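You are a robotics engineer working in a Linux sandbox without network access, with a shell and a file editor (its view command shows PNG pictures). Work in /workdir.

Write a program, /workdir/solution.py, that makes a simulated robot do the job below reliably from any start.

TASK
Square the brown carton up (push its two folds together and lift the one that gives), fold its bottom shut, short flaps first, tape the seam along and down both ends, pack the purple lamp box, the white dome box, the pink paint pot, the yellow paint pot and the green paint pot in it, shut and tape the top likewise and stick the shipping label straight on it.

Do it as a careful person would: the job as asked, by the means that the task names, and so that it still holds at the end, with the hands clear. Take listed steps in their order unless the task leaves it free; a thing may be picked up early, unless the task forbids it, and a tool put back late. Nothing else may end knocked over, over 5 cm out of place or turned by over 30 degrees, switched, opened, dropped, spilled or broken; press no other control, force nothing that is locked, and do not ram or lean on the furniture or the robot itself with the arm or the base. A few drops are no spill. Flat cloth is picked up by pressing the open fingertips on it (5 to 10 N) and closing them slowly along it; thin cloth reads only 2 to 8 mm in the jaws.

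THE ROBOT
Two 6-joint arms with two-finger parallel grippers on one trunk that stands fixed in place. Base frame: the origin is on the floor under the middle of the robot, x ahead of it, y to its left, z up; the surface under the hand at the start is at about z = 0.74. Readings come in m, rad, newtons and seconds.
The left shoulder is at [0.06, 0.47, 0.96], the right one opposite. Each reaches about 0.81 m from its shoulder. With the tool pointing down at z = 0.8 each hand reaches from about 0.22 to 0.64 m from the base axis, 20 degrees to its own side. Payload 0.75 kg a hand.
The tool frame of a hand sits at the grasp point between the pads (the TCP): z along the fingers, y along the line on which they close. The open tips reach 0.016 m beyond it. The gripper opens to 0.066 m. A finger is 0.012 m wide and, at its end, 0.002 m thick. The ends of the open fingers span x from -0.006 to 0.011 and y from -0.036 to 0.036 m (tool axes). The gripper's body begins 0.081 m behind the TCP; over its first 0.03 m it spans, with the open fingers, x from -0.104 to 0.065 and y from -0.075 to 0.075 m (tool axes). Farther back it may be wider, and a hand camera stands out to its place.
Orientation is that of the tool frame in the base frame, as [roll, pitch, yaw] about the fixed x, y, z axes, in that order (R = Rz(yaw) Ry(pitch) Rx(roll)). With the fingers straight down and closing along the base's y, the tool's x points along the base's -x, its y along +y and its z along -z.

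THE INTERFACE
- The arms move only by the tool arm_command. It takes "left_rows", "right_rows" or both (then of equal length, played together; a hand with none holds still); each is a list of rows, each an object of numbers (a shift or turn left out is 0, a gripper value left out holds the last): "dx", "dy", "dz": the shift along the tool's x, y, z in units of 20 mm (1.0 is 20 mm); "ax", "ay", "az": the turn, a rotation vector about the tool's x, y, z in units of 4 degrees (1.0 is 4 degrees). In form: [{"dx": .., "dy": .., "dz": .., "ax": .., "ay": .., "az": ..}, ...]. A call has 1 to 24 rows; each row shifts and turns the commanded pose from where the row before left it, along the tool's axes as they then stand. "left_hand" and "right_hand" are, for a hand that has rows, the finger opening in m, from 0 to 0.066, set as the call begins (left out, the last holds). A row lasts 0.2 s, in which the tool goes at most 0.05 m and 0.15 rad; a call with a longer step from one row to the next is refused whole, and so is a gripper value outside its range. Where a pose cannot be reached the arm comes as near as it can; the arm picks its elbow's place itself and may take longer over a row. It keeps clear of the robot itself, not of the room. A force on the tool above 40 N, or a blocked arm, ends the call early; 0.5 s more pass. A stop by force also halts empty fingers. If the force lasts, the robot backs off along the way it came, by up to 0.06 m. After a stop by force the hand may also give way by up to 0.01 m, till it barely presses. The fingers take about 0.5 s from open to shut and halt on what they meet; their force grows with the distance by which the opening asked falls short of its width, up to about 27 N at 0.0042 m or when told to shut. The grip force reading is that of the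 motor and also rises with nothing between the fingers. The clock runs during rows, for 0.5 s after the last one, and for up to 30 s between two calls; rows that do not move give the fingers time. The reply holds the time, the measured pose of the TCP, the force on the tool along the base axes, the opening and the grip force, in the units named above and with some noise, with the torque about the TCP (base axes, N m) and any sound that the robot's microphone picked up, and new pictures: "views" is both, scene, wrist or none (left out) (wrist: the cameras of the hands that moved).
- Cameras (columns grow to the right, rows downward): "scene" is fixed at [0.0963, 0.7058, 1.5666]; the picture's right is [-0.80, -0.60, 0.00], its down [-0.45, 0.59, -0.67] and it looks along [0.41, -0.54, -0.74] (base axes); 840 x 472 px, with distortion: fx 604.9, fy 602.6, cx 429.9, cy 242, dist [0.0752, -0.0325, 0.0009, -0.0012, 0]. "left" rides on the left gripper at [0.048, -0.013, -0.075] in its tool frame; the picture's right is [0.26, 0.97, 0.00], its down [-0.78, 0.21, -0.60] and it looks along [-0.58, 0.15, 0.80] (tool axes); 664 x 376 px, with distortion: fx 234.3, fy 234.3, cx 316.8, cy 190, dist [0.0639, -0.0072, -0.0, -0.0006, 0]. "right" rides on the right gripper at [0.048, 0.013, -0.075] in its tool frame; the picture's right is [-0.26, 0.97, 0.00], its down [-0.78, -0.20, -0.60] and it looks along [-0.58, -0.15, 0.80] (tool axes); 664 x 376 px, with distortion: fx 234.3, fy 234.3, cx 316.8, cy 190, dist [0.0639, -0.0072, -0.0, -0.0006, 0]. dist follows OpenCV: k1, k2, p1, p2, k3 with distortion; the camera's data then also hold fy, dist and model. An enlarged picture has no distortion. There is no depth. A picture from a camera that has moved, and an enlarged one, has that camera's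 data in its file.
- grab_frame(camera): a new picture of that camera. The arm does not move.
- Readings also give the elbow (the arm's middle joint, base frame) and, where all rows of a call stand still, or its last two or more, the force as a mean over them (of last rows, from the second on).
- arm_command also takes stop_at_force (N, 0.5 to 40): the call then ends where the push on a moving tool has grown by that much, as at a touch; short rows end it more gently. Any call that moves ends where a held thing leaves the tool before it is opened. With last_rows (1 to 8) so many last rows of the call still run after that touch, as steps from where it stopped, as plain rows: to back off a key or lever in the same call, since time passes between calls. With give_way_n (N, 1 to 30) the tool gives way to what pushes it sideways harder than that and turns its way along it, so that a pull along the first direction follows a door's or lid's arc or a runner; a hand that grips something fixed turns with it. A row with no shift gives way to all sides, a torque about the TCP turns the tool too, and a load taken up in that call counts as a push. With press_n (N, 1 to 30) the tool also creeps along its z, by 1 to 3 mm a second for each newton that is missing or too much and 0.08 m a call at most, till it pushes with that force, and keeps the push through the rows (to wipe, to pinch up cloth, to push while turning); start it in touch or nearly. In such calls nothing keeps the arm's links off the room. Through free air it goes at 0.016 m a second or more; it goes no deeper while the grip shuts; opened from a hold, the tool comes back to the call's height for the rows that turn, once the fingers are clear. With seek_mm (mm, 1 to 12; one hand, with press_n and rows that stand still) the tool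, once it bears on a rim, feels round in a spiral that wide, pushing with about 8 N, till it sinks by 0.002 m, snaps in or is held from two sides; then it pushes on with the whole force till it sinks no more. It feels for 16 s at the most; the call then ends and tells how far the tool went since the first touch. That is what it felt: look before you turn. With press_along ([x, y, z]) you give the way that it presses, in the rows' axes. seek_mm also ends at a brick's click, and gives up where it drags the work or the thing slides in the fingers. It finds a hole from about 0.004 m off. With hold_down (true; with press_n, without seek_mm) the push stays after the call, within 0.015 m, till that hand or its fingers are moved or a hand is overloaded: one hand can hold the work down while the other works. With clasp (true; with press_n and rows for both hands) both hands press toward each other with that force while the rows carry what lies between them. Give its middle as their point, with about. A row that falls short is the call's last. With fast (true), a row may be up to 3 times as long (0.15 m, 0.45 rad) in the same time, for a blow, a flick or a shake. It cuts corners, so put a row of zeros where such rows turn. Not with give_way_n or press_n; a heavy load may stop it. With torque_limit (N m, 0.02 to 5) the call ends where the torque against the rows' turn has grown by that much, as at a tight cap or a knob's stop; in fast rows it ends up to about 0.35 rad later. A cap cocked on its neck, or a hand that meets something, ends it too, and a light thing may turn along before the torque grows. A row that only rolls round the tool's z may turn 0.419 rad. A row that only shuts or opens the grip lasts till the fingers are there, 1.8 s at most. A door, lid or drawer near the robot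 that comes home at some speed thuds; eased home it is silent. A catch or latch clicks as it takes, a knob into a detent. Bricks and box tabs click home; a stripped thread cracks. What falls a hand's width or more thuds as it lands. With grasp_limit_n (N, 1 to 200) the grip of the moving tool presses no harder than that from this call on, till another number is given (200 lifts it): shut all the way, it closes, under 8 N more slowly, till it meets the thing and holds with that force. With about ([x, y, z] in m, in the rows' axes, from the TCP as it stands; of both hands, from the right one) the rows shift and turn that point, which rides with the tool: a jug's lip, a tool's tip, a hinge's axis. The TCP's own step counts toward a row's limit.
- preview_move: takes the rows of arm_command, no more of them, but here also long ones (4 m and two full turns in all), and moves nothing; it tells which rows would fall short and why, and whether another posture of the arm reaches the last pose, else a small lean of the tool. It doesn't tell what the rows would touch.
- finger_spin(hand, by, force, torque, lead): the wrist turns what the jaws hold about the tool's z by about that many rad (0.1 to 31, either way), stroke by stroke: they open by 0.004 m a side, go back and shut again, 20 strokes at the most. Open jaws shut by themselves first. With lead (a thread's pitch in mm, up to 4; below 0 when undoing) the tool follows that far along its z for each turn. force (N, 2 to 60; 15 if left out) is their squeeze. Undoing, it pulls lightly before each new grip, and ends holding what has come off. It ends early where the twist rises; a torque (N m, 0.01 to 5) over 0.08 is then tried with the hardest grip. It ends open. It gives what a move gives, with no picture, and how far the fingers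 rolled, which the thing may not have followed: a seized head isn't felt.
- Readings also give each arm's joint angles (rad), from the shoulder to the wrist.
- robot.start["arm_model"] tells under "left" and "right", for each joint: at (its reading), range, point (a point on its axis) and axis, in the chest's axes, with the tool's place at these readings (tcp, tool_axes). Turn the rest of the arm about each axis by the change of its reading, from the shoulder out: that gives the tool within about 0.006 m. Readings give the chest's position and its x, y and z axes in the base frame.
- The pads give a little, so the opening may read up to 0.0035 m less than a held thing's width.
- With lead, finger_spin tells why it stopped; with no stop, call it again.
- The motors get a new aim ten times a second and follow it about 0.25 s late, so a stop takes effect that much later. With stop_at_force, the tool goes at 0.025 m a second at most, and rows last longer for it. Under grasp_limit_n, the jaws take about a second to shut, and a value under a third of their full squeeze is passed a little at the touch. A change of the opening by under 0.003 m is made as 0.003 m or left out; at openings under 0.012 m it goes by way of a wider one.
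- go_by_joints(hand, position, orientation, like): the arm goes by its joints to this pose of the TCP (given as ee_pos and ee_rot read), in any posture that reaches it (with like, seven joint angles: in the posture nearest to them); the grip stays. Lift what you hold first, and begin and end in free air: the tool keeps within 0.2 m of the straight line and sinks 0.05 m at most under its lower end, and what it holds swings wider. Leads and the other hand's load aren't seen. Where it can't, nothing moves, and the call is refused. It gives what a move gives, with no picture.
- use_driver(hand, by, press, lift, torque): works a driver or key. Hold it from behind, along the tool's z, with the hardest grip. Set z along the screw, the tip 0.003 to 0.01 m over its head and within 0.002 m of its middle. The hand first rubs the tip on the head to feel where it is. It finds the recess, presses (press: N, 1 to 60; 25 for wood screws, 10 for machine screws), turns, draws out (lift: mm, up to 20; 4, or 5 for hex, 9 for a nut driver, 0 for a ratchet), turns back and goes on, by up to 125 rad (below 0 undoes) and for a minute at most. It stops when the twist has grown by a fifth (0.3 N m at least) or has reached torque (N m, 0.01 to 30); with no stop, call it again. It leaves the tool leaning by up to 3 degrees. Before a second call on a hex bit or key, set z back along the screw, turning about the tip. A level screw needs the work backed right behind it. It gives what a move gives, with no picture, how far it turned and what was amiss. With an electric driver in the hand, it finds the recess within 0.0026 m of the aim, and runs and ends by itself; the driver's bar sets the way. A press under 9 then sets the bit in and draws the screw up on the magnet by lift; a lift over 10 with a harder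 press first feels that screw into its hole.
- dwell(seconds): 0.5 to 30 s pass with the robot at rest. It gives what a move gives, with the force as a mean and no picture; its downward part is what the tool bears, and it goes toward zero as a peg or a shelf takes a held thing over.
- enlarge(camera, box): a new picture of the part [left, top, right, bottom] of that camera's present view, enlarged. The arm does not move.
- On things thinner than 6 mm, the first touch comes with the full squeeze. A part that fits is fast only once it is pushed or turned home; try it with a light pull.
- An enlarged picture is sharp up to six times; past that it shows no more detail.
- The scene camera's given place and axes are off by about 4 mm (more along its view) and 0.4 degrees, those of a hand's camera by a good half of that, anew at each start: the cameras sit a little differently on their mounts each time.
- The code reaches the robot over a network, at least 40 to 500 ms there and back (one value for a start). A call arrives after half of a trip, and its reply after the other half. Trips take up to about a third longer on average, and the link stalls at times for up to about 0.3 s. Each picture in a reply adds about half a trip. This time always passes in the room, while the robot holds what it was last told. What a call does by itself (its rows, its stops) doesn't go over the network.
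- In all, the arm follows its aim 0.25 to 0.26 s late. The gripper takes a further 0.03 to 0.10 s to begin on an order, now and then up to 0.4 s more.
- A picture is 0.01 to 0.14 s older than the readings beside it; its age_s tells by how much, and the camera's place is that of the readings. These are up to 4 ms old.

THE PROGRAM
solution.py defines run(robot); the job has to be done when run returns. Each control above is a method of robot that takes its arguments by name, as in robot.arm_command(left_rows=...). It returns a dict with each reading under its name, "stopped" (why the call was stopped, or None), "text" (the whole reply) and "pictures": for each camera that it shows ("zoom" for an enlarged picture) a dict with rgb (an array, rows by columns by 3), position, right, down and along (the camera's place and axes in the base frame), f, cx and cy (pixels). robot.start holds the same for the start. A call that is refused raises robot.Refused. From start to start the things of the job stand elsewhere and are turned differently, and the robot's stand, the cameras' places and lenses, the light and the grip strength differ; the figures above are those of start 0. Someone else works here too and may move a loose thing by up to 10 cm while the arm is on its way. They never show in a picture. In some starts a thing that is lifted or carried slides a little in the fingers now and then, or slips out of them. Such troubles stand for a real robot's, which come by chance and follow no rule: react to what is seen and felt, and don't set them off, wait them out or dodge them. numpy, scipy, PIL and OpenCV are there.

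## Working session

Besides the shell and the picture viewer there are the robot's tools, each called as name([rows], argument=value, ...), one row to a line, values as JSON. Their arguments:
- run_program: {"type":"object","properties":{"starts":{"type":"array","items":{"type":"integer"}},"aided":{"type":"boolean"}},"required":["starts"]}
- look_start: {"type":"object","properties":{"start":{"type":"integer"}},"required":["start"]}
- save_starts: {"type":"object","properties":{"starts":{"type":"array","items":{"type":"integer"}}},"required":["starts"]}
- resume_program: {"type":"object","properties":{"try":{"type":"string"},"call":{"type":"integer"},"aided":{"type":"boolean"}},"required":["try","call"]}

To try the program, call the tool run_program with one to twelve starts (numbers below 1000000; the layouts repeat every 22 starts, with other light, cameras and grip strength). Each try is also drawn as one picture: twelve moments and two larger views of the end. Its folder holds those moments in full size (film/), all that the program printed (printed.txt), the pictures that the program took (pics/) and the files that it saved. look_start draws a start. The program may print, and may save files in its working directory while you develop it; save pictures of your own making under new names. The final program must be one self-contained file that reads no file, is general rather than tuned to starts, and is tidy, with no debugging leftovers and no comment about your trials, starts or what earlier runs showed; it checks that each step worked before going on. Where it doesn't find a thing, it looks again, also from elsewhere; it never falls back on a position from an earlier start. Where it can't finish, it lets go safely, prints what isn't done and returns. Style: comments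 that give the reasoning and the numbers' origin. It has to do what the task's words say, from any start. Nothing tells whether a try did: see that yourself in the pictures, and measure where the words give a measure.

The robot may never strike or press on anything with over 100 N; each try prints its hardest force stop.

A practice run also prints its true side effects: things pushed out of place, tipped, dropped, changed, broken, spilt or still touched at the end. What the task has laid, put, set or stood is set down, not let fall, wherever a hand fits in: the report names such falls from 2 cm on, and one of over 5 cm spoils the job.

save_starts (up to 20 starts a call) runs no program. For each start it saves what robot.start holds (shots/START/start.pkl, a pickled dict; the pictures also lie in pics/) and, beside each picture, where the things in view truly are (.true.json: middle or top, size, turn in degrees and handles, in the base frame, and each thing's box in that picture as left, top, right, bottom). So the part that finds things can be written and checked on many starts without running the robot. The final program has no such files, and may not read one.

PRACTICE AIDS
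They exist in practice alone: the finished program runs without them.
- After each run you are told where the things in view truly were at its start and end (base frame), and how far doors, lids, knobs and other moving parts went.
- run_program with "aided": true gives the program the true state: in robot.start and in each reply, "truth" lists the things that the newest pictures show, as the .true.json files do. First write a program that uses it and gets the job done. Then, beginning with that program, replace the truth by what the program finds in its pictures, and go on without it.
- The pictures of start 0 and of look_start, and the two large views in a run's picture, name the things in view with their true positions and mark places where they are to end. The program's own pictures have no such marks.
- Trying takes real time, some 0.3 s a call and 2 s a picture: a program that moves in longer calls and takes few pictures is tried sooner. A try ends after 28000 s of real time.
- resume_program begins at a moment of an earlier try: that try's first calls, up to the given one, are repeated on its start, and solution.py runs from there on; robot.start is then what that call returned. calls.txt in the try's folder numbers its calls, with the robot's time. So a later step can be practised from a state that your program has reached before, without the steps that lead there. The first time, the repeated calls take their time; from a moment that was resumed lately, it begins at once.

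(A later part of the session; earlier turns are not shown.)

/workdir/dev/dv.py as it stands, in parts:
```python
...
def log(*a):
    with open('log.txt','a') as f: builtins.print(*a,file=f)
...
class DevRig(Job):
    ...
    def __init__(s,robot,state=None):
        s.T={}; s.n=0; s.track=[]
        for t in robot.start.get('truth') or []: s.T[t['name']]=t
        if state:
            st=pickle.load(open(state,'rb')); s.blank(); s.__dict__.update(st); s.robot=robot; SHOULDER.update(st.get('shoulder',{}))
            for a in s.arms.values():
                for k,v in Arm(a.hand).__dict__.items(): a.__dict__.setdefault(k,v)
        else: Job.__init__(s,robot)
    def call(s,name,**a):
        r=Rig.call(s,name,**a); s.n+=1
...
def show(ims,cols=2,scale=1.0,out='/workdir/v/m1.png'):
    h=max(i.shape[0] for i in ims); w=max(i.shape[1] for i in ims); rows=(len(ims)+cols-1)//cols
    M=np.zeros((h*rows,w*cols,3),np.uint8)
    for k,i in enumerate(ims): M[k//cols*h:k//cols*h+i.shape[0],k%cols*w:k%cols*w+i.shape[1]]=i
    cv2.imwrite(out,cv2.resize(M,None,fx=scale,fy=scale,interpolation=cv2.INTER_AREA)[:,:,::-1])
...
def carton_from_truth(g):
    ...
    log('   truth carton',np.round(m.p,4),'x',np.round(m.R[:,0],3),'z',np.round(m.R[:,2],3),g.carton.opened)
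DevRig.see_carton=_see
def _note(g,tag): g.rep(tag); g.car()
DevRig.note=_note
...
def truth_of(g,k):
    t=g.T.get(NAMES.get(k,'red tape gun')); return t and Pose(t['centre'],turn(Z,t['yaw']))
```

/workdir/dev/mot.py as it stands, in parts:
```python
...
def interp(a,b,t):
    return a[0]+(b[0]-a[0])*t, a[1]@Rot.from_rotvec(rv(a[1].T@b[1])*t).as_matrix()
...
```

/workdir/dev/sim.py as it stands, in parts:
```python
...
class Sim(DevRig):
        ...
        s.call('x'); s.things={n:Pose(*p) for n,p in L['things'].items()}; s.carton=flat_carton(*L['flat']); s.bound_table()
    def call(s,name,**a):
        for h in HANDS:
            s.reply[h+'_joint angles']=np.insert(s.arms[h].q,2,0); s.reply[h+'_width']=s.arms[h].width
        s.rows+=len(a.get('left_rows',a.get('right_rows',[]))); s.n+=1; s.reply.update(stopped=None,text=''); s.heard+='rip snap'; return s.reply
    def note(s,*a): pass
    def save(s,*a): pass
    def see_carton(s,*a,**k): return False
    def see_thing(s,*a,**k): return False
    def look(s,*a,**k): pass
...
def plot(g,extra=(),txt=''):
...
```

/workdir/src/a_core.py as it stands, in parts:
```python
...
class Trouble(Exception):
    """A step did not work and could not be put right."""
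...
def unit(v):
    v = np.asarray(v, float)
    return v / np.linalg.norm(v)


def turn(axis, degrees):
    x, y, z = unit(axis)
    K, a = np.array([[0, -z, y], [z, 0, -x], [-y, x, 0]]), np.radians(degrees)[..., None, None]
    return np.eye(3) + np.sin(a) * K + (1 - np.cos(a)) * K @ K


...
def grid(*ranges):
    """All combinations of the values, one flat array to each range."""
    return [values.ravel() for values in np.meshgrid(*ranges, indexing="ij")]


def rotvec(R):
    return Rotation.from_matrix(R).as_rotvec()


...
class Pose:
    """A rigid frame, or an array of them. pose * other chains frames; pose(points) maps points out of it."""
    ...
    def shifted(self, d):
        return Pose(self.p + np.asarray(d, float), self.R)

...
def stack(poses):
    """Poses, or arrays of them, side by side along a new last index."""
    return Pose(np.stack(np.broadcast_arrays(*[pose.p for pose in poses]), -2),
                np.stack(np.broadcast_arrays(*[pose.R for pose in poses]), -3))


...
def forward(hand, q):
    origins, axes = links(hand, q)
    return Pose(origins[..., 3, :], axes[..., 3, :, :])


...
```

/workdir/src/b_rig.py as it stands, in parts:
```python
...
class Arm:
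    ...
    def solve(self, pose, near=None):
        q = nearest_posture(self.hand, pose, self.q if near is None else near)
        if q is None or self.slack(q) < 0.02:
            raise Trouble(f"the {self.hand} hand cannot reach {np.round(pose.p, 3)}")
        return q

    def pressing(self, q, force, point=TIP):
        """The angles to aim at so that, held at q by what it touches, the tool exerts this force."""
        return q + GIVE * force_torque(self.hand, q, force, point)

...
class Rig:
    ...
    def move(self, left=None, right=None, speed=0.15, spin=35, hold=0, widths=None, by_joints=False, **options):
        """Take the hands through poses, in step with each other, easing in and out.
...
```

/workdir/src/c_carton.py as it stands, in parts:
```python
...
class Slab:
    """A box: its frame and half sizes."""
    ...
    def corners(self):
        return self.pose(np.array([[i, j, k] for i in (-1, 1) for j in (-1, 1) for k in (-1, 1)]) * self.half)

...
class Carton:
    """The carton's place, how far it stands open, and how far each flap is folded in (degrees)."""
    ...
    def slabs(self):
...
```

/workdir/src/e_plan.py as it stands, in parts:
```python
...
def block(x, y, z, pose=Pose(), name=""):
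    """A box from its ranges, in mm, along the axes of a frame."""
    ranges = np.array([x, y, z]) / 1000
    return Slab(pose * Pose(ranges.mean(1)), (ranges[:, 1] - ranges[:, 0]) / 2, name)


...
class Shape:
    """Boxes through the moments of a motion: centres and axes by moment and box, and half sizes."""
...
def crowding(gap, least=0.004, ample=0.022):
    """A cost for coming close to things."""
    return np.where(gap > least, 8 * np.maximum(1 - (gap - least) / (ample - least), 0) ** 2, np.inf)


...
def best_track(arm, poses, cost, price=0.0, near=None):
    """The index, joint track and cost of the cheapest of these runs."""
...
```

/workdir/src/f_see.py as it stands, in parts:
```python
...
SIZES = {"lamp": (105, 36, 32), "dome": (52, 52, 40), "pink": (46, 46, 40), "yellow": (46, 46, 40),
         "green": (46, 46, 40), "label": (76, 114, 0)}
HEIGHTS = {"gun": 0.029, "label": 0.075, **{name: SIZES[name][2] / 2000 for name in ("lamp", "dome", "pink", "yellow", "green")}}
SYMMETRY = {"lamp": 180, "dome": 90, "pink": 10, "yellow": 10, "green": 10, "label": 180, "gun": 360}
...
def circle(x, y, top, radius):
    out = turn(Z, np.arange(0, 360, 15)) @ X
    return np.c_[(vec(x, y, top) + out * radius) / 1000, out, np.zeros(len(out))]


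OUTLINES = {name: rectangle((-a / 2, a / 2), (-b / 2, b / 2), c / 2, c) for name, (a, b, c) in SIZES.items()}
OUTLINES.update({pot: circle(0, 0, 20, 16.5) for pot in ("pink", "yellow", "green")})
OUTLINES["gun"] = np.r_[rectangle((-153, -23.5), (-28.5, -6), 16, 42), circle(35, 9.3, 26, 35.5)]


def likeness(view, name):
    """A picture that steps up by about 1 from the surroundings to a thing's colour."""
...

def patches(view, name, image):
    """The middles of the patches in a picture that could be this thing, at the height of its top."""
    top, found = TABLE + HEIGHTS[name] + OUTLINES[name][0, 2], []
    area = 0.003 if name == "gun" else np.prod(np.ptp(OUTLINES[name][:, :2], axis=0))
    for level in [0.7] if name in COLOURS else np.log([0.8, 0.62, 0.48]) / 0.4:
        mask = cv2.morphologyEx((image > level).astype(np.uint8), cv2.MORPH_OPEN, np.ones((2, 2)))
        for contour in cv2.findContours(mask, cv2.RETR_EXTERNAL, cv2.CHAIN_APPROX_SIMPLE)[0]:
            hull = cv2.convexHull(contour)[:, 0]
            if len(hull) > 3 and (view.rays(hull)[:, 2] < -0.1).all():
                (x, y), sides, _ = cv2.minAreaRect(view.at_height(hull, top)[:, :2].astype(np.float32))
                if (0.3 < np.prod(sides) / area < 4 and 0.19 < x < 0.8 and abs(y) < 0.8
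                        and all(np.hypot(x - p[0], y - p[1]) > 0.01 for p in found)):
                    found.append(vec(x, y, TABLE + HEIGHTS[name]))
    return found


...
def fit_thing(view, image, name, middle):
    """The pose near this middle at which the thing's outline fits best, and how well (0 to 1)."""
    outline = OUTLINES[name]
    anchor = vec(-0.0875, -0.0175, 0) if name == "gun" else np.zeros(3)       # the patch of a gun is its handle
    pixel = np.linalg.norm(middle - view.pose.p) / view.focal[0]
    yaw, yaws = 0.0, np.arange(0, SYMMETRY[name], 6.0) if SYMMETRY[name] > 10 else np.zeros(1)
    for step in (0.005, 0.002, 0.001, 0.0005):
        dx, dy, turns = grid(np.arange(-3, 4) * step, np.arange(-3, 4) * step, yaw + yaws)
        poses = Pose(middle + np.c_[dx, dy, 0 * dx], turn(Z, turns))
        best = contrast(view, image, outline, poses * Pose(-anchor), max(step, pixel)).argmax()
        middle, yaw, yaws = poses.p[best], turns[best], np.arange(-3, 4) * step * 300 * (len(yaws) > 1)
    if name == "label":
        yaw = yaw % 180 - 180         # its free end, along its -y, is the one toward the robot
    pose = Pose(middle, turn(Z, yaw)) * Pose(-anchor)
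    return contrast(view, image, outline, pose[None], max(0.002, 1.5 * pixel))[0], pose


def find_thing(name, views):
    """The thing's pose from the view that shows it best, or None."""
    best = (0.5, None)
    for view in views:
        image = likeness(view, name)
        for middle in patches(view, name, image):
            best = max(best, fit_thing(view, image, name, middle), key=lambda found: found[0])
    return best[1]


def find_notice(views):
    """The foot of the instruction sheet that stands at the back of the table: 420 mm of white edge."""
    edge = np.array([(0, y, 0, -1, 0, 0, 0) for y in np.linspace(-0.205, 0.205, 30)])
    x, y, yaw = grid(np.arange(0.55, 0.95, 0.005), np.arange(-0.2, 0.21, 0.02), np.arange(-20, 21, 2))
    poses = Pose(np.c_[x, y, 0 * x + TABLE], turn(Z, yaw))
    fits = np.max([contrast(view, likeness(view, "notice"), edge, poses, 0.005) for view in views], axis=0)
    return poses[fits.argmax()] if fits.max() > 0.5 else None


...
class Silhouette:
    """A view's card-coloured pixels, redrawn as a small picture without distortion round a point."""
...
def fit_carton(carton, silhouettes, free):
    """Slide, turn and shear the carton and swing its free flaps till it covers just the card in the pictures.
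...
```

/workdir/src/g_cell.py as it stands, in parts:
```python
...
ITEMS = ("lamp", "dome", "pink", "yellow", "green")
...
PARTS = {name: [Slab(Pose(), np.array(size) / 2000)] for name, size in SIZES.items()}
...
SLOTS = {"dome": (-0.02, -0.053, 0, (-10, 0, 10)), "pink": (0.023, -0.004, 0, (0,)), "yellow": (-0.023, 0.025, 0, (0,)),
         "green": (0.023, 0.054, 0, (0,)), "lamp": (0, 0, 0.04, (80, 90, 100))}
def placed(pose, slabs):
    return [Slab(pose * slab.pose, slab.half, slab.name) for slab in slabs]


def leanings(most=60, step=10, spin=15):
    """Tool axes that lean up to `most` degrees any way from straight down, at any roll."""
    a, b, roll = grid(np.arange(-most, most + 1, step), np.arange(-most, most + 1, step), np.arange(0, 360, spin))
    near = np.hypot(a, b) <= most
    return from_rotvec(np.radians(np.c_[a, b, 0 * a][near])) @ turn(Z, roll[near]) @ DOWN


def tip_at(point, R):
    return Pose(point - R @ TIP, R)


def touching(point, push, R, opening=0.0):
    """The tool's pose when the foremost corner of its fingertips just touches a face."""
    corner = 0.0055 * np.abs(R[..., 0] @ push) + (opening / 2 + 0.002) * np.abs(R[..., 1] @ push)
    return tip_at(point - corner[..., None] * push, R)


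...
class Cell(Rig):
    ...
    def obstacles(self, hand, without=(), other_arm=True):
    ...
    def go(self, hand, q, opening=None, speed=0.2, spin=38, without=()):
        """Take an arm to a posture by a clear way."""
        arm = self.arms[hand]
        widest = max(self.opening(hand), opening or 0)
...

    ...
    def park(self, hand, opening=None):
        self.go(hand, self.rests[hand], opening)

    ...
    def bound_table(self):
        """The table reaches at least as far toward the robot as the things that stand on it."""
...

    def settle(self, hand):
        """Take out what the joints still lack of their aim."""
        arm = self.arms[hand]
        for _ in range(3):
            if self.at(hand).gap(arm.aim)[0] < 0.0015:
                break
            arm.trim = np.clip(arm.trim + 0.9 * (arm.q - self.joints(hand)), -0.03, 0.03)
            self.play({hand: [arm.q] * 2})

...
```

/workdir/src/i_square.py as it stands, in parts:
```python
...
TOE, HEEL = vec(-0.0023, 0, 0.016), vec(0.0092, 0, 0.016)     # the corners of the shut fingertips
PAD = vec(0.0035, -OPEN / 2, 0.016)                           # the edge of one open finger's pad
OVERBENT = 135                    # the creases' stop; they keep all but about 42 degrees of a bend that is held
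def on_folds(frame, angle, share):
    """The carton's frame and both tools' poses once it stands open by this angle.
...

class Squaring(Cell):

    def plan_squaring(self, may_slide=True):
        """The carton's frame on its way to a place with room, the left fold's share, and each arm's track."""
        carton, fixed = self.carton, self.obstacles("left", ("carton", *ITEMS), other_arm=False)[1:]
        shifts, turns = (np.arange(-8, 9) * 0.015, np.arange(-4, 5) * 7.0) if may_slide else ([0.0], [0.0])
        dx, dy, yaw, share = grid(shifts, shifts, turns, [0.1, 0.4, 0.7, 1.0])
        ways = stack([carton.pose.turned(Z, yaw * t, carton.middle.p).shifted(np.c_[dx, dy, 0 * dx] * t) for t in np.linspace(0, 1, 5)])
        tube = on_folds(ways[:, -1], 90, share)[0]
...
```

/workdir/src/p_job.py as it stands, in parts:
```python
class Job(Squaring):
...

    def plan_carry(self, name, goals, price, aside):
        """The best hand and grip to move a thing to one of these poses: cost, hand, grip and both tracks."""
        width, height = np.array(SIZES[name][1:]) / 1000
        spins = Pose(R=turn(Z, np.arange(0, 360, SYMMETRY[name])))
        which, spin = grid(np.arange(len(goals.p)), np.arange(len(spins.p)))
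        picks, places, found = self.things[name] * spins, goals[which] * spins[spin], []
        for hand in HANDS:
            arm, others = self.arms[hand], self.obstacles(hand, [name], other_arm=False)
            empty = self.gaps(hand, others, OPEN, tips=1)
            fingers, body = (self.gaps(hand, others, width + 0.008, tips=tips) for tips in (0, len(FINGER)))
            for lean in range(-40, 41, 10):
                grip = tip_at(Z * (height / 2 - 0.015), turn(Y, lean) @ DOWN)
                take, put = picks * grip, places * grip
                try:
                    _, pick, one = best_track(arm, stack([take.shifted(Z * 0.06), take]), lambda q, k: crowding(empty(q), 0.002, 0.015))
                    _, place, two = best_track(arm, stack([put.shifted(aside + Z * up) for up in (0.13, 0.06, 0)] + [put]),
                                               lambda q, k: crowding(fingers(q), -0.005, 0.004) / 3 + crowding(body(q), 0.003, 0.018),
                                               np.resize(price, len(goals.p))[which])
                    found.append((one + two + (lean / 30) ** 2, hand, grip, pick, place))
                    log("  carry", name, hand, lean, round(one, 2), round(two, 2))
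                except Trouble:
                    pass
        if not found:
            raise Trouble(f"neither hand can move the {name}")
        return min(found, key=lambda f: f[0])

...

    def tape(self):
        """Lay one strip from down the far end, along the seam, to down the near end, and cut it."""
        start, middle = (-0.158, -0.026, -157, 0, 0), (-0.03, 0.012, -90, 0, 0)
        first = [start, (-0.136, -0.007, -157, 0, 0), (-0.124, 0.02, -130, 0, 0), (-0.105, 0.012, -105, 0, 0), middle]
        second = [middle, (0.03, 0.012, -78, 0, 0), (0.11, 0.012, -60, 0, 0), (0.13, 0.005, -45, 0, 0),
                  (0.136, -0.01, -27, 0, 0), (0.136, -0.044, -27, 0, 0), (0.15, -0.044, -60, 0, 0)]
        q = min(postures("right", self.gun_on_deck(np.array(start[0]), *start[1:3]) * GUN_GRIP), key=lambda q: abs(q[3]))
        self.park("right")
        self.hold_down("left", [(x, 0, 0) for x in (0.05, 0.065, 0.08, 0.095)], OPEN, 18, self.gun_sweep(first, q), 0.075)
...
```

View /workdir/v/m1.png

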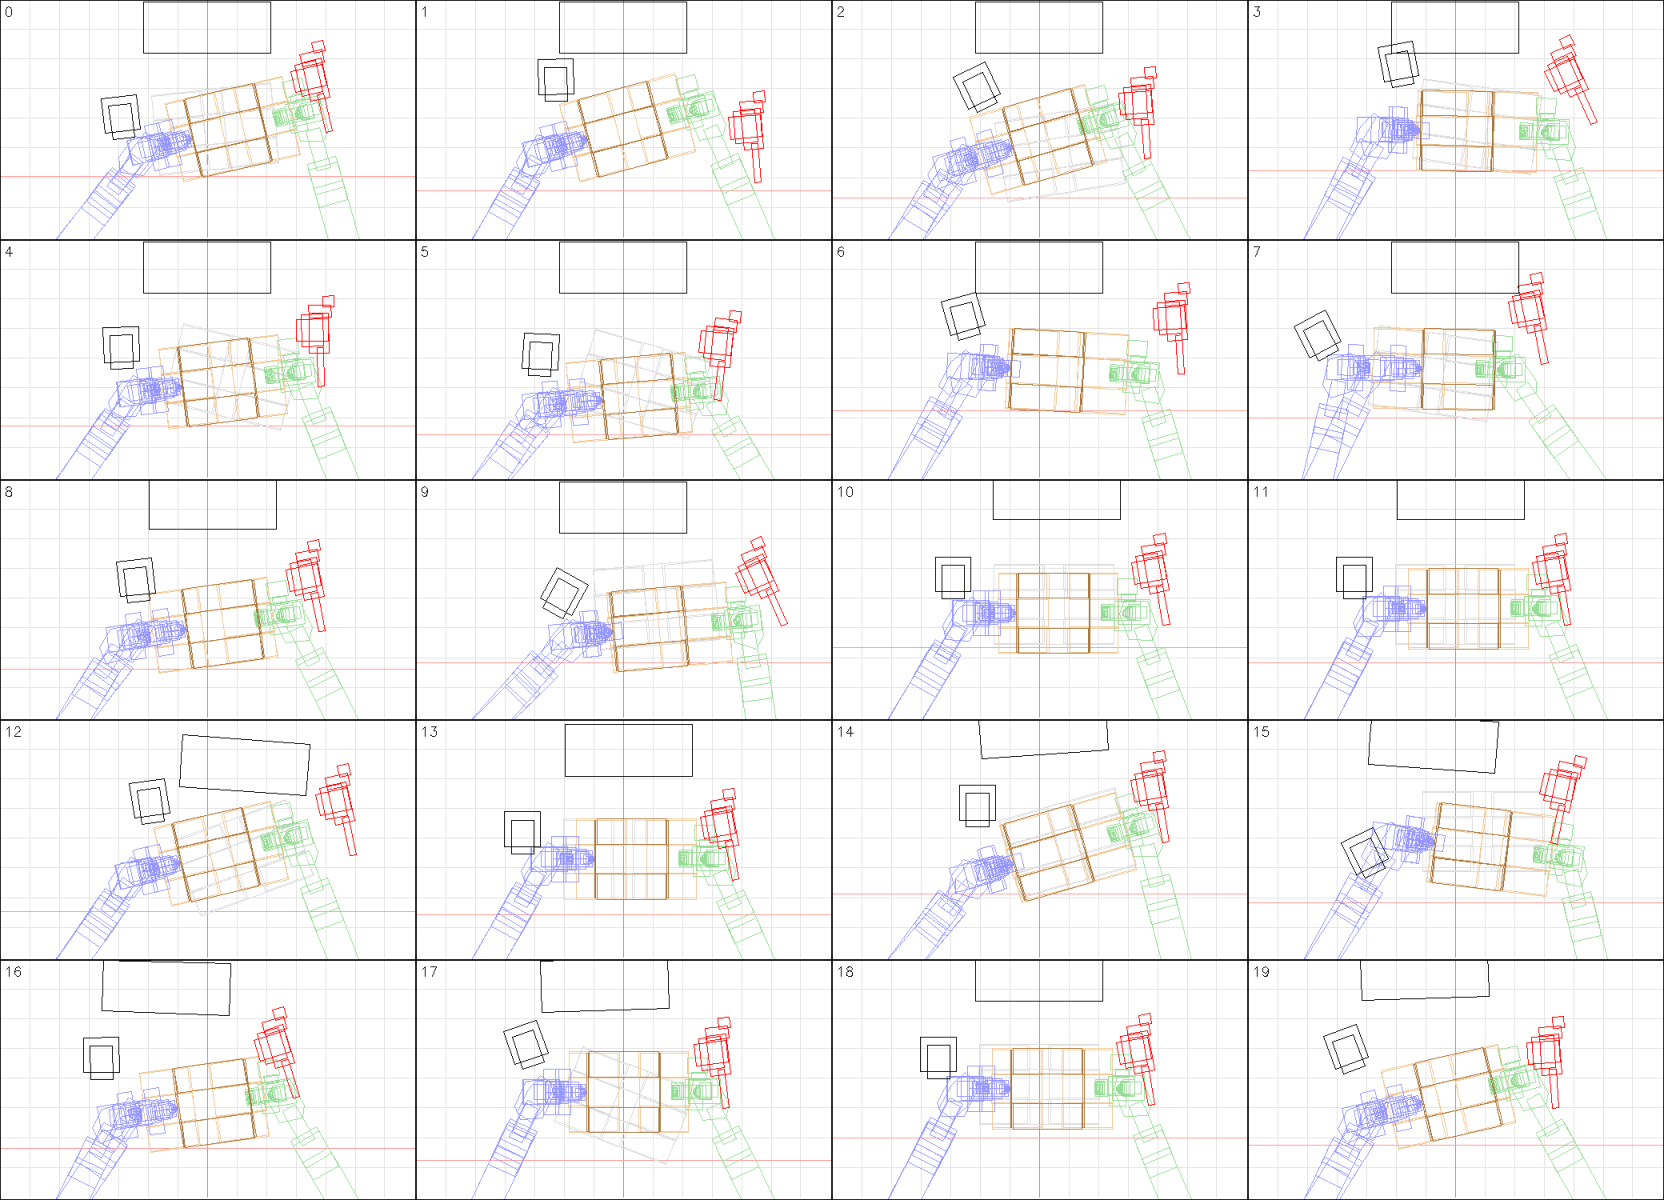

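```bash
cd /workdir && python3 - <<'E'
s=open('src/f_see.py').read()
s=s.replace('''def patches(view, name, image):
    """The middles of the patches in a picture that could be this thing, at the height of its top."""
    top, found = TABLE + HEIGHTS[name] + OUTLINES[name][0, 2], []''','''def patches(view, name, image, height):
    """The middles of the patches in a picture that could be this thing, with its middle at that height."""
    top, found = height + OUTLINES[name][0, 2], []''').replace("found.append(vec(x, y, TABLE + HEIGHTS[name]))","found.append(vec(x, y, height))")
a=s.index("def find_thing("); b=s.index("def find_notice(")
s=s[:a]+'''def find_thing(name, views, last=None):
    """The thing's pose from the view that shows it best, or None. It is likelier to be near its last pose."""
    best, height = (0.5, None), last.p[2] if last else TABLE + HEIGHTS[name]
    for view in views:
        image = likeness(view, name)
        for middle in patches(view, name, image, height) + ([last(ANCHORS.get(name, np.zeros(3)))] if last else []):
            fit, pose = fit_thing(view, image, name, middle)
            best = max(best, (fit - (last.gap(pose)[0] if last else 0), pose), key=lambda found: found[0])
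    if last and best[1]:
        alike = best[1] * Pose(R=turn(Z, np.arange(0, 360, SYMMETRY[name])))
        return alike[np.argmax(alike.R[:, :, 0] @ last.R[:, 0])]
    return best[1]


'''+s[b:]
s=s.replace('''    outline = OUTLINES[name]
    anchor = vec(-0.0875, -0.0175, 0) if name == "gun" else np.zeros(3)       # the patch of a gun is its handle
''','''    outline, anchor = OUTLINES[name], ANCHORS.get(name, np.zeros(3))
''').replace('''circle(35, 9.3, 26, 35.5)]
''','''circle(35, 9.3, 26, 35.5)]
ANCHORS = {"gun": vec(-0.088, -0.017, 0)}        # the gun's coloured patch is its handle
''')
open('src/f_see.py','w').write(s)

s=open('src/g_cell.py').read()
s=s.replace('''    def settle(self, hand):''','''    def silhouette(self, view):
        arms = [slab for hand in HANDS for slab in self.sweep(
            hand, view.read[hand] + self.arms[hand].offset, view.opening[hand], self.arms[hand].load)]
        return Silhouette(view, self.carton.middle.p, arms)

    def see_carton(self, free=(), hands=()):
        """Measure the carton anew, with the angles of the `free` flaps. Tells whether it has shifted."""
        views = [self.look("scene", Slab(Pose(self.carton.middle.p), (0.24, 0.3, 0.12)).corners())] + [self.look(hand) for hand in hands]
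        carton, misfit = fit_carton(self.carton, [self.silhouette(view) for view in views], free)
        self.saw(views, carton, misfit, free)
        if misfit > 0.05:
            raise Trouble("the carton is not as it should be")
        distance, angle = self.carton.middle.gap(carton.middle)
        self.carton = carton
        return distance > 0.008 or angle > 3

    def see_thing(self, name, hand):
        """Measure a thing anew with the camera of the hand that is about to take it. Returns its shift."""
        last, seen = self.things[name], find_thing(name, [self.look(hand)], self.things[name])
        self.saw_thing(name, seen)
        if seen is None:
            raise Trouble(f"the {name} is not where it was")
        self.things[name] = seen
        return seen * last.inv()

    def settle(self, hand):''')
open('src/g_cell.py','w').write(s)

s=open('src/p_job.py').read()
a=s.index("    def plan_carry("); b=s.index("    def tape(self)")
s=s[:a]+s[b:]
open('src/p_job.py','w').write(s)

s=open('src/i_square.py').read()
s=s.replace("class Squaring(Cell):","class Squaring(Carrying):")
s+='''
    def plan_slide(self, way):
        """Tracks with which both hands, pressed on the flat carton over its lowest wall, lead it along a way."""
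        tracks, room = {}, self.obstacles("left", ("carton", *ITEMS), other_arm=False)
        for hand, spot in (("left", (0.07, 0.0057, 0)), ("right", (-0.09, 0.0099, 0))):
            R = leanings(40, 10, 30)
            R = R[SENSE[hand] * R[:, :, 2] @ way.R[0, :, 0] > 0.15]
            steps = [way[k] * way[0].inv() * touching(way[0](spot), -Z, R) for k in range(len(way.p))]
            steps = [steps[0].shifted(Z * 0.05)] + steps + [steps[-1].shifted(Z * 0.05)]
            gaps = [self.gaps(hand, room + (self.sweep("left", tracks["left"][k], 0) if tracks else []), 0, tips=4) for k in range(len(steps))]
            tracks[hand] = best_track(self.arms[hand], stack(steps), lambda q, k: crowding(gaps[k](q)), 3 * (1 + R[:, 2, 2]))[1]
        return tracks

    def slide_flat(self, way):
        tracks = self.plan_slide(way)
        for hand in HANDS:
            self.go(hand, tracks[hand][0], 0.0)
        if self.see_carton(hands=HANDS):
            raise Trouble("the carton was moved")
        # The fingertips grip card far better than card grips the table.
        pressed = [[self.arms[hand].pressing(q, -7 * Z) for q in tracks[hand][1:-1]] for hand in HANDS]
        self.move(*([tracks[hand][1], track[0]] for hand, track in zip(HANDS, pressed)), speed=0.05, hold=1)
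        self.move(*(track[1:] for track in pressed), speed=0.05, spin=12, hold=1)
        self.move(*(self.at(hand).shifted(Z * 0.05) for hand in HANDS), speed=0.08)
        self.carton = Carton(way[-1], self.carton.opened)
        self.see_carton(hands=HANDS)

    def bear(self, stops, hands=HANDS, **options):
        """Lead the fingertips through stops: the carton's angle, the squeeze between its folds
        (below zero: how many mm they stand off), and the right tip's push down along its wall."""
        ways = {hand: [] for hand in hands}
        for angle, squeeze, down in stops:
            frame, left, right = on_folds(self.carton.pose, angle, self.share)
            line = unit(left(TOE) - right(PAD))
            wall = frame.R @ turn(Z, -angle) @ X
            if len(hands) == 1:
                line = np.cross(frame.R[:, 2], wall) * -1 if False else frame.R @ turn(Z, 90 - angle) @ X
            push, off = max(squeeze, 0) * line, min(squeeze, 0) * line / 1000
            for hand, pose, force, point in (("left", left.shifted(-off * [1, 1, 0]), -push * [1, 1, 0] - 2 * Z, TOE),
                                             ("right", right.shifted(off), push + down * wall, PAD)):
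                if hand in hands:
                    arm = self.arms[hand]
                    ways[hand].append(arm.pressing(arm.solve(pose.shifted(Z * self.level[hand]), (ways[hand] or [arm.q])[-1]), force, point))
        self.move(**ways, **{"speed": 0.05, "spin": 20, "hold": 1, **options})
        return np.linalg.norm(self.at("left")(TOE) - self.at("right")(PAD))

    def meet_folds(self, tracks, above):
        """Bring the fingertips to the folds, the right one `above` its crease."""
        ready = {hand: forward(hand, track[1]) for hand, track in tracks.items()}
        # A touch of the table tells each arm's error in height.
        lowest = {"left": HEEL, "right": PAD}
        touch = [ready[hand].shifted(Z * (TABLE - ready[hand](lowest[hand])[2])) for hand in HANDS]
        self.move(*([pose.shifted(Z * 0.006), pose.shifted(-Z * 0.005)] for pose in touch), speed=0.04, hold=1)
        self.level = {hand: self.at(hand)(lowest[hand])[2] + 0.0002 - TABLE for hand in HANDS}
        wanted = ready["right"](PAD)[2] + self.level["right"] + above
        log("level", self.level)
        self.level["right"] += above
        for _ in range(4):
            self.move(right=ready["right"].shifted(Z * (self.level["right"] - 0.004)), speed=0.05)
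            self.bear([(self.carton.opened, -10, 0), (self.carton.opened, 4, 0)], speed=0.025)
            error = self.at("right")(PAD)[2] - wanted
            log("height", round(error * 1000, 2), self.at("left")(TOE)[2] - self.level["left"])
            if abs(error) < 0.0005:
                break
            self.level["right"] -= error
            self.bear([(self.carton.opened, -10, 0)])

    def open_up(self, share, tracks):
        """Push the folds together and lift the right one till the carton stands square."""
        self.share, start = share, self.carton.opened
        for hand, opening in zip(HANDS, (0.0, OPEN)):
            self.go(hand, tracks[hand][0], opening)
        if self.see_carton(hands=HANDS):
            raise Trouble("the carton was moved")
        for above, force in ((0, 24), (0.001, 27), (-0.001, 27), (0.002, 28), (-0.002, 28), (0, 30)):
            self.meet_folds(tracks, above)
            flat = self.bear([(start, 15, 0)])
            self.bear([(start, force, 0), (8, force, 0)], speed=0.025, hold=2)
            self.note("lifted")
            # If it gave, its folds have come 6.6 mm nearer at 21 degrees; if not, it has only tilted.
            nearer = flat - self.bear([(14, force - 4, 0), (21, 15, 0)], speed=0.04)
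            log("nearer", nearer)
            self.note("21")
            if nearer > 0.0035:
                break
            self.bear([(14, 12, 0), (start, 10, 0), (start, -12, 0)])
        else:
            raise Trouble("the carton does not open")
        self.bear([(a, np.interp(a, (21, 65), (14, 7)), np.interp(a, (65, 90), (0, 12))) for a in np.linspace(28, 90, 10)])
        self.note("90")
        # Pressed down along its wall, the carton stays put with the right hand alone.
        self.bear([(90, 3, 15)], ["right"])
        self.move(left=self.at("left") * Pose(-Z * 0.07), speed=0.08)
        self.carton, flat = Carton(on_folds(self.carton.pose, 90, share)[0], 90.0), self.carton
        self.park("left")
        self.carton, square = flat, self.carton
        self.bear([(a, 3.5, np.interp(a, (90, 100, 120), (15, 11, 5))) for a in np.linspace(95, OVERBENT + 1, 9)], ["right"])
        self.note("135")
        self.call("dwell", seconds=18)
        self.bear([(a, 0, np.interp(a, (90, 130), (0, 4))) for a in (128, 120, 110, 100, 90, 80)] + [(76, -15, 0)], ["right"])
        self.move(right=self.right.aim.shifted(Z * 0.04), speed=0.08)
        self.carton = square
        self.park("right")
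        self.see_carton()
        self.note("square")

    def square(self):
        way, share, tracks = self.plan_squaring()
        sliding = max(way[0].gap(way[-1])) > 1e-6
        sweep = [slab for k in range(len(way.p)) for slab in Carton(way[k]).slabs()]
        sweep += Carton(on_folds(way[-1], OVERBENT, share)[0], OVERBENT).slabs() + WORK_SPACE
        for hand, opening in zip(HANDS, (0, OPEN)):
            sweep += self.sweep(hand, np.r_[tracks[hand], self.plan_slide(way)[hand]] if sliding else tracks[hand], opening)
        self.clear(sweep)
        self.save("cleared")
        if sliding:
            self.slide_flat(way)
            way, share, tracks = self.plan_squaring(may_slide=False)
        self.save("flat")
        self.open_up(share, tracks)
'''
s=s.replace("line = np.cross(frame.R[:, 2], wall) * -1 if False else frame.R","line = frame.R")
open('src/i_square.py','w').write(s)
E
cat > src/h_carry.py <<'E'


# ------------------------------------------------------- moving the goods

WORK_SPACE = [block((200, 640), (-220, 250), (740, 800))]


class Carrying(Cell):

    def plan_carry(self, name, goals, price, aside, leans):
        """The best hand and grip to move a thing to one of these poses: cost, hand, grip and both tracks."""
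        width, height = np.array(SIZES[name][1:]) / 1000
        spins = Pose(R=turn(Z, np.arange(0, 360, SYMMETRY[name])))
        which, spin = grid(np.arange(len(goals.p)), np.arange(len(spins.p)))
        picks, places, found = self.things[name] * spins, goals[which] * spins[spin], []
        for hand in HANDS:
            arm, others = self.arms[hand], self.obstacles(hand, [name], other_arm=False)
            empty = self.gaps(hand, others, OPEN, tips=1)
            fingers, body = (self.gaps(hand, others, width + 0.008, tips=tips) for tips in (0, len(FINGER)))
            for lean in leans:
                grip = tip_at(Z * (height / 2 - 0.015), turn(Y, lean) @ DOWN)
                take, put = picks * grip, places * grip
                try:
                    _, pick, one = best_track(arm, stack([take.shifted(Z * 0.06), take]), lambda q, k: crowding(empty(q), 0.002, 0.015))
                    _, place, two = best_track(arm, stack([put.shifted(aside + Z * up) for up in (self.headroom(goals), 0.04, 0)] + [put]),
                                               lambda q, k: crowding(fingers(q), -0.005, 0.004) / 3 + crowding(body(q), 0.003, 0.018),
                                               np.resize(price, len(goals.p))[which], near=pick[1])
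                    found.append((one + two + (lean / 30) ** 2, hand, grip, pick, place))
                    log("  carry", name, hand, lean, round(one, 2), round(two, 2))
                except Trouble:
                    pass
        if not found:
            raise Trouble(f"neither hand can move the {name}")
        return min(found, key=lambda f: f[0])

    def headroom(self, goals):
        return 0.14 if self.carton.opened > 45 else 0.06

    def carry(self, name, goals, price=0.0, aside=np.zeros(3), leans=range(-40, 41, 10)):
        """Move a thing to the best of these poses; it comes down `aside` of it, and slides into it."""
        cost, hand, grip, pick, place = self.plan_carry(name, goals, price, aside, leans)
        arm, width = self.arms[hand], SIZES[name][1] / 1000
        self.park(HANDS[hand == "left"])
        self.go(hand, pick[0], OPEN)
        take = self.see_thing(name, hand) * forward(hand, pick[1])
        if take.gap(forward(hand, pick[1]))[0] > 0.008:
            raise Trouble(f"the {name} was moved")
        self.move(**{hand: take}, speed=0.08)
        self.settle(hand)
        self.grip(hand, 0.0)
        self.note("gripped " + name)
        self.things.pop(name)
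        arm.load, arm.weight = placed(grip.inv(), PARTS[name]), (0.6, TIP)
        self.move(**{hand: take.shifted(Z * 0.06)}, speed=0.1)
        self.go(hand, place[0])
        goal = forward(hand, place[-1])
        self.move(**{hand: goal.shifted(aside + Z * 0.045)}, speed=0.1)
        self.settle(hand)
        self.move(**{hand: [goal.shifted(aside + Z * 0.007), goal.shifted(Z * 0.004), goal]}, speed=0.04)
        self.note("placed")
        arm.load, arm.weight = [], (0.0, TIP)
        self.grip(hand, width + 0.008)
        self.move(**{hand: [goal.shifted(Z * 0.05), forward(hand, place[0])]}, speed=0.1)
        self.things[name] = goal * grip.inv()

    def clear(self, space):
        """Set aside those of the goods that stand in this space."""
        space = Shape.of([slab for slab in space if slab.corners()[:, 2].min() < TABLE + 0.06])

        def room(name, poses, others):
            parts = Shape.of(PARTS[name])
            return Shape(poses[:, None](parts.p), poses.R[:, None] @ parts.R, parts.half).gaps(others, 0.06)
        for name in sorted(ITEMS, key=lambda name: -abs(self.things[name].p[1])):
            here = self.things[name]
            if room(name, here[None], space)[0] > 0.012:
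                continue
            x, y, yaw = grid(np.arange(self.edge + 0.03, 0.62, 0.015), np.arange(0.2, 0.56, 0.015) * np.sign(here.p[1]),
                             np.arange(0, SYMMETRY[name], 30))
            spots = Pose(np.c_[x, y, 0 * x + here.p[2]], turn(Z, yaw))
            half = np.abs(spots.R[:, 0]) @ SIZES[name] / 2000
            price = (crowding(room(name, spots, space), 0.015, 0.03) + 4 * np.linalg.norm(spots.p - here.p, axis=1)
                     + crowding(room(name, spots, Shape.of(self.obstacles("left", (name, "carton"), other_arm=False)[1:])), 0.015, 0.055) / 3
                     + np.where(x - half > self.edge, 0, np.inf))
            best = np.argsort(price)[:6]
            log("clear", name, here.p, spots.p[best[0]], price[best[0]])
            self.carry(name, spots[best], price[best], leans=(-20, 0, 20))

    def pack(self, name):
        x, y, z, yaws = SLOTS[name]
        deck, yaws = self.carton.deck, np.array(yaws)
        goals = deck * Pose((x, y, z + 2 * BOARD - 2 * DECK + SIZES[name][2] / 2000), turn(Z, yaws))
        self.carry(name, goals, ((yaws - yaws.mean()) / 10) ** 2, deck.R @ vec(np.sign(x) * 0.01, -0.08 * y * (abs(y) > 0.04) + 0.004 * (0 < abs(y) < 0.04), 0))
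E
python3 - <<'E'
s=open('/workdir/src/g_cell.py').read()
s=s.replace('''        self.go(hand, self.rests[hand], opening)''','''        if np.abs(self.arms[hand].q - self.rests[hand]).max() > 0.2:
            self.go(hand, self.rests[hand], opening)''')
open('/workdir/src/g_cell.py','w').write(s)
s=open('/workdir/dev/dv.py').read()
s=s.replace("DevRig.see_carton=_see\n",'''def _saw(g,views,c,misfit,free):
    pickle.dump((views,g.carton,free,c,g.T,g.n,[g.silhouette(v) for v in views]),open(f'see{g.n:03d}.pkl','wb'))
    o=f'   SAW n={g.n} misfit={misfit:.3f} moved={g.carton.middle.gap(c.middle)[0]*1000:.0f} mid={np.round(c.middle.p,3)} open={c.opened:.1f} '+' '.join(f'{k[0][0]}{k[1]}={c.flaps[k]:.0f}' for k in free)
    try:
        t=carton_from_truth(g); b=getattr(g,'bias',np.zeros(3)); o+=f' | err={np.round((c.middle.p-t.middle.p-b)*1000,1)} {np.round(np.degrees(rotvec(c.pose.R@t.pose.R.T)),1)} true open={t.opened:.0f} '+' '.join(f'{t.flaps[k]:.0f}' for k in free)
    except Exception as e: o+=' no truth'
    log(o)
def _sawt(g,name,seen):
    t=truth_of(g,name) if g.T else None; b=getattr(g,'bias',np.zeros(3))
    log('   SAW',name,g.n,seen and np.round((seen.p-g.things[name].p)*1000,1),'err',seen and t and (np.round((seen.p-t.p-b)*1000,1),round((seen.gap(t)[1]+2)%SYMMETRY[name]-2,1)))
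DevRig.saw=_saw; DevRig.saw_thing=_sawt
''')
s=s.replace("""                for k,v in Arm(a.hand).__dict__.items(): a.__dict__.setdefault(k,v)
""","""                for k,v in Arm(a.hand).__dict__.items(): a.__dict__.setdefault(k,v)
            if 'edge' not in st: s.bound_table(); s.set_bias()
""").replace("    def call(s,name,**a):\n        r=Rig","    def set_bias(s):\n        if 'brown carton' in s.T: s.bias=(s.carton.slabs()[0].pose.p-s.T['brown carton']['centre'])*[1,1,0]\n    def call(s,name,**a):\n        r=Rig")
open('/workdir/dev/dv.py','w').write(s)
E
cat > dev/t_all.py <<'E'
from sim import *
import traceback
ims=[]; ks=[int(a) for a in sys.argv[1:]] or range(20)
for k in ks:
    open('log.txt','w'); g=Sim(k); t0=time.time(); old=[s for n in ITEMS for s in placed(g.things[n],PARTS[n])]; msg='ok'
    Sim.bear=lambda s,*a,**k:(Squaring.bear(s,*a,**k),0.41-0.01*(a[0][-1][0]==21))[1]
    try: g.square()
    except Trouble as e: msg=str(e)+' '+' '.join(f.name for f in traceback.extract_tb(e.__traceback__)[1:])
    print(k,msg,g.n,'calls',round(g.rows*0.2),'s',f'{time.time()-t0:.0f}s',[l.split()[1] for l in open('log.txt') if l.startswith('clear')],flush=True)
    ims.append(plot(g,[(old,(200,200,200))],str(k)))
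show(ims,4,0.8)
E
python3 dev/t_all.py
```

```text
Traceback (most recent call last):
  File "/workdir/dev/t_all.py", line 7, in <module>
    try: g.square()
         ~~~~~~~~^^
  File "/workdir/src/i_square.py", line 177, in square
    self.clear(sweep)
    ~~~~~~~~~~^^^^^^^
  File "/workdir/src/h_carry.py", line 86, in clear
    self.carry(name, spots[best], price[best], leans=(-20, 0, 20))
    ~~~~~~~~~~^^^^^^^^^^^^^^^^^^^^^^^^^^^^^^^^^^^^^^^^^^^^^^^^^^^^
  File "/workdir/src/h_carry.py", line 45, in carry
    take = self.see_thing(name, hand) * forward(hand, pick[1])
           ~~~~~~~~~~~~~~~~~~~~~~~~~~~^~~~~~~~~~~~~~~~~~~~~~~~
TypeError: unsupported operand type(s) for *: 'bool' and 'Pose'
```

View /workdir/v/m1.png

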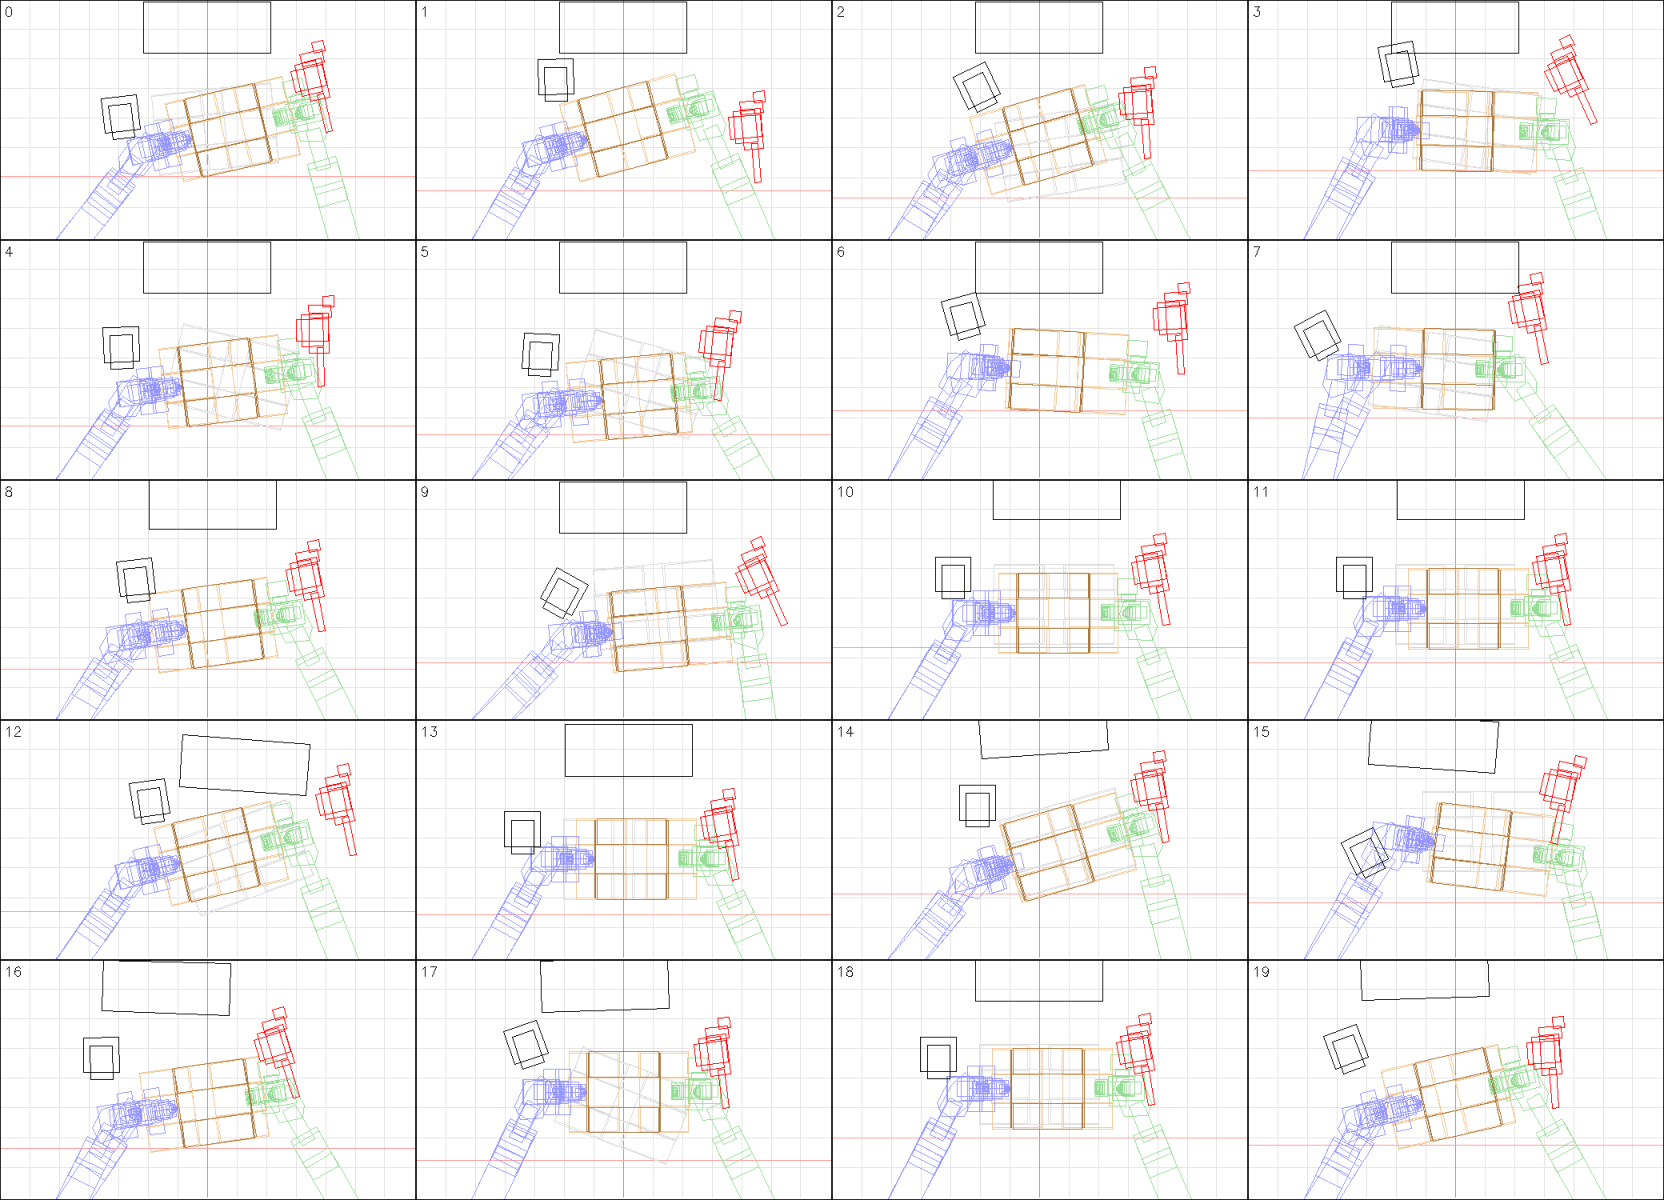

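```bash
cd /workdir && sed -i 's/def see_thing(s,\*a,\*\*k): return False/def see_thing(s,*a,**k): return Pose()/' dev/sim.py && python3 dev/t_all.py
```

```text
0 ok 46 calls 80 s 6s ['lamp', 'pink']
1 ok 37 calls 51 s 4s ['yellow', 'lamp']
2 ok 50 calls 79 s 8s ['lamp', 'green']
3 ok 58 calls 87 s 7s ['lamp', 'green', 'pink']
4 ok 36 calls 59 s 4s ['lamp']
5 ok 41 calls 64 s 5s ['green']
6 ok 30 calls 45 s 4s ['pink']
7 ok 37 calls 67 s 5s ['lamp']
8 ok 42 calls 65 s 4s ['lamp', 'green']
9 ok 44 calls 72 s 5s ['lamp', 'pink']
10 ok 27 calls 51 s 4s []
11 ok 37 calls 60 s 5s ['pink']
12 ok 42 calls 68 s 6s ['yellow', 'pink']
13 ok 37 calls 60 s 6s ['lamp']
14 ok 42 calls 69 s 6s ['lamp', 'yellow']
15 ok 55 calls 91 s 9s ['lamp', 'pink', 'yellow']
16 ok 30 calls 46 s 5s ['lamp']
17 ok 37 calls 66 s 5s ['lamp']
18 ok 37 calls 64 s 5s ['yellow']
19 ok 22 calls 38 s 4s []
```

```bash
cd /workdir && cat > solution.py <<'E'
import sys; sys.path.insert(0,'/workdir/dev')
from dv import *
@guarded
def run(robot):
    g=DevRig(robot,'/workdir/runs/067_start11/cal.pkl')
    g.square(); g.save('sq')
E
cat > dev/l.sh <<'E'
#!/bin/bash
# compact log of a run (default: newest)
cd /workdir; R=${1:-$(ls -d runs/* | tail -1)}; echo $R $(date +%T)
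sed 's/ eq=.*//; s/ a=\[[^]]*\]//; s/np.float64//g; s/array//g' $R/log.txt | grep -v '^  carry\|^  turn\|^  label\|^lay ' | cut -c1-${W:-170}
E
chmod +x dev/l.sh
```

```text
(no output)
```

resume_program(try="067_start11", call=25, aided=true)

```text
start 11: the program ran to its end; ended at 211 s after 54 calls; force stops 0; side effects: none; picture: runs/069_start11/film.png
truly, at the start (base frame, m): brown carton middle [0.48, 0.085, 0.742], turned -90.0 degrees; purple lamp box middle [0.445, -0.481, 0.756], turned 147.0 degrees; brown carton inside top [0.435, 0.085, 0.828], turned -90.0 degrees; white dome box middle [0.313, -0.424, 0.76], turned 169.0 degrees; pink paint pot middle [0.404, 0.252, 0.76], turned 4.0 degrees; yellow paint pot middle [0.43, 0.347, 0.76], turned -136.0 degrees; green paint pot middle [0.457, 0.494, 0.76], turned -67.0 degrees; shipping label middle [0.555, 0.34, 0.815], turned -90.0 degrees; brown carton back bottom flap middle [0.386, -0.085, 0.752], turned to 0.0 degrees (shut 90.0, open 0.0); brown carton left bottom flap middle [0.39, 0.12, 0.749], turned to 0.0 degrees (shut 90.0, open 0.0); label feeder middle [0.581, 0.34, 0.777], turned -90.0 degrees; brown carton right bottom flap middle [0.39, -0.12, 0.745], turned to -0.0 degrees (shut 90.0, open 0.0); brown carton left wall middle [0.48, 0.12, 0.749], turned to 2.0 degrees (shut 90.0, open 0.0); brown carton front bottom flap middle [0.386, 0.085, 0.742], turned to 0.0 degrees (shut 90.0, open 0.0); brown carton back wall middle [0.48, -0.085, 0.752], turned to 178.0 degrees (shut 90.0, open 0.0); brown carton right wall middle [0.48, -0.12, 0.745], turned to 2.0 degrees (shut 90.0, open 0.0)
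truly, at the end (base frame, m): brown carton middle [0.459, -0.005, 0.742], turned -89.0 degrees; purple lamp box middle [0.445, -0.481, 0.756], turned 147.0 degrees; white dome box middle [0.313, -0.424, 0.76], turned 169.0 degrees; pink paint pot middle [0.326, 0.306, 0.76], turned 3.0 degrees; yellow paint pot middle [0.43, 0.347, 0.76], turned -136.0 degrees; green paint pot middle [0.457, 0.494, 0.76], turned -67.0 degrees; shipping label middle [0.555, 0.34, 0.815], turned -90.0 degrees; label feeder middle [0.581, 0.34, 0.777], turned -90.0 degrees; brown carton left bottom flap middle [0.367, 0.098, 0.827], turned to -0.0 degrees (shut 90.0, open 0.0); brown carton left wall middle [0.457, 0.1, 0.827], turned to 78.5 degrees (shut 90.0, open 0.0); brown carton left top flap middle [0.547, 0.102, 0.827], turned to -0.0 degrees (shut 90.0, open 0.0)
truly, parts that move: brown carton back bottom flap turns from 90 (shut) to 0 (open) degrees: 0 at the start, 0 to 0 on the way, 0 at the end; brown carton left bottom flap turns from 90 (shut) to 0 (open) degrees: 0 at the start, 0 to 0 on the way, -0 at the end; brown carton right bottom flap turns from 90 (shut) to 0 (open) degrees: -0 at the start, -0 to -0 on the way, -0 at the end; brown carton left wall turns from 90 (shut) to 0 (open) degrees: 2 at the start, 2 to 89.6 on the way, 78.5 at the end; brown carton front bottom flap turns from 90 (shut) to 0 (open) degrees: 0 at the start, 0 to 0 on the way, 0 at the end; brown carton back wall turns from 90 (shut) to 0 (open) degrees: 178 at the start, 45 to 178 on the way, 101.5 at the end; brown carton right wall turns from 90 (shut) to 0 (open) degrees: 2 at the start, 2 to 135 on the way, 78.5 at the end; brown carton left top flap turns from 90 (shut) to 0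 (open) degrees: 0 at the start, 0 to 0 on the way, -0 at the end
```

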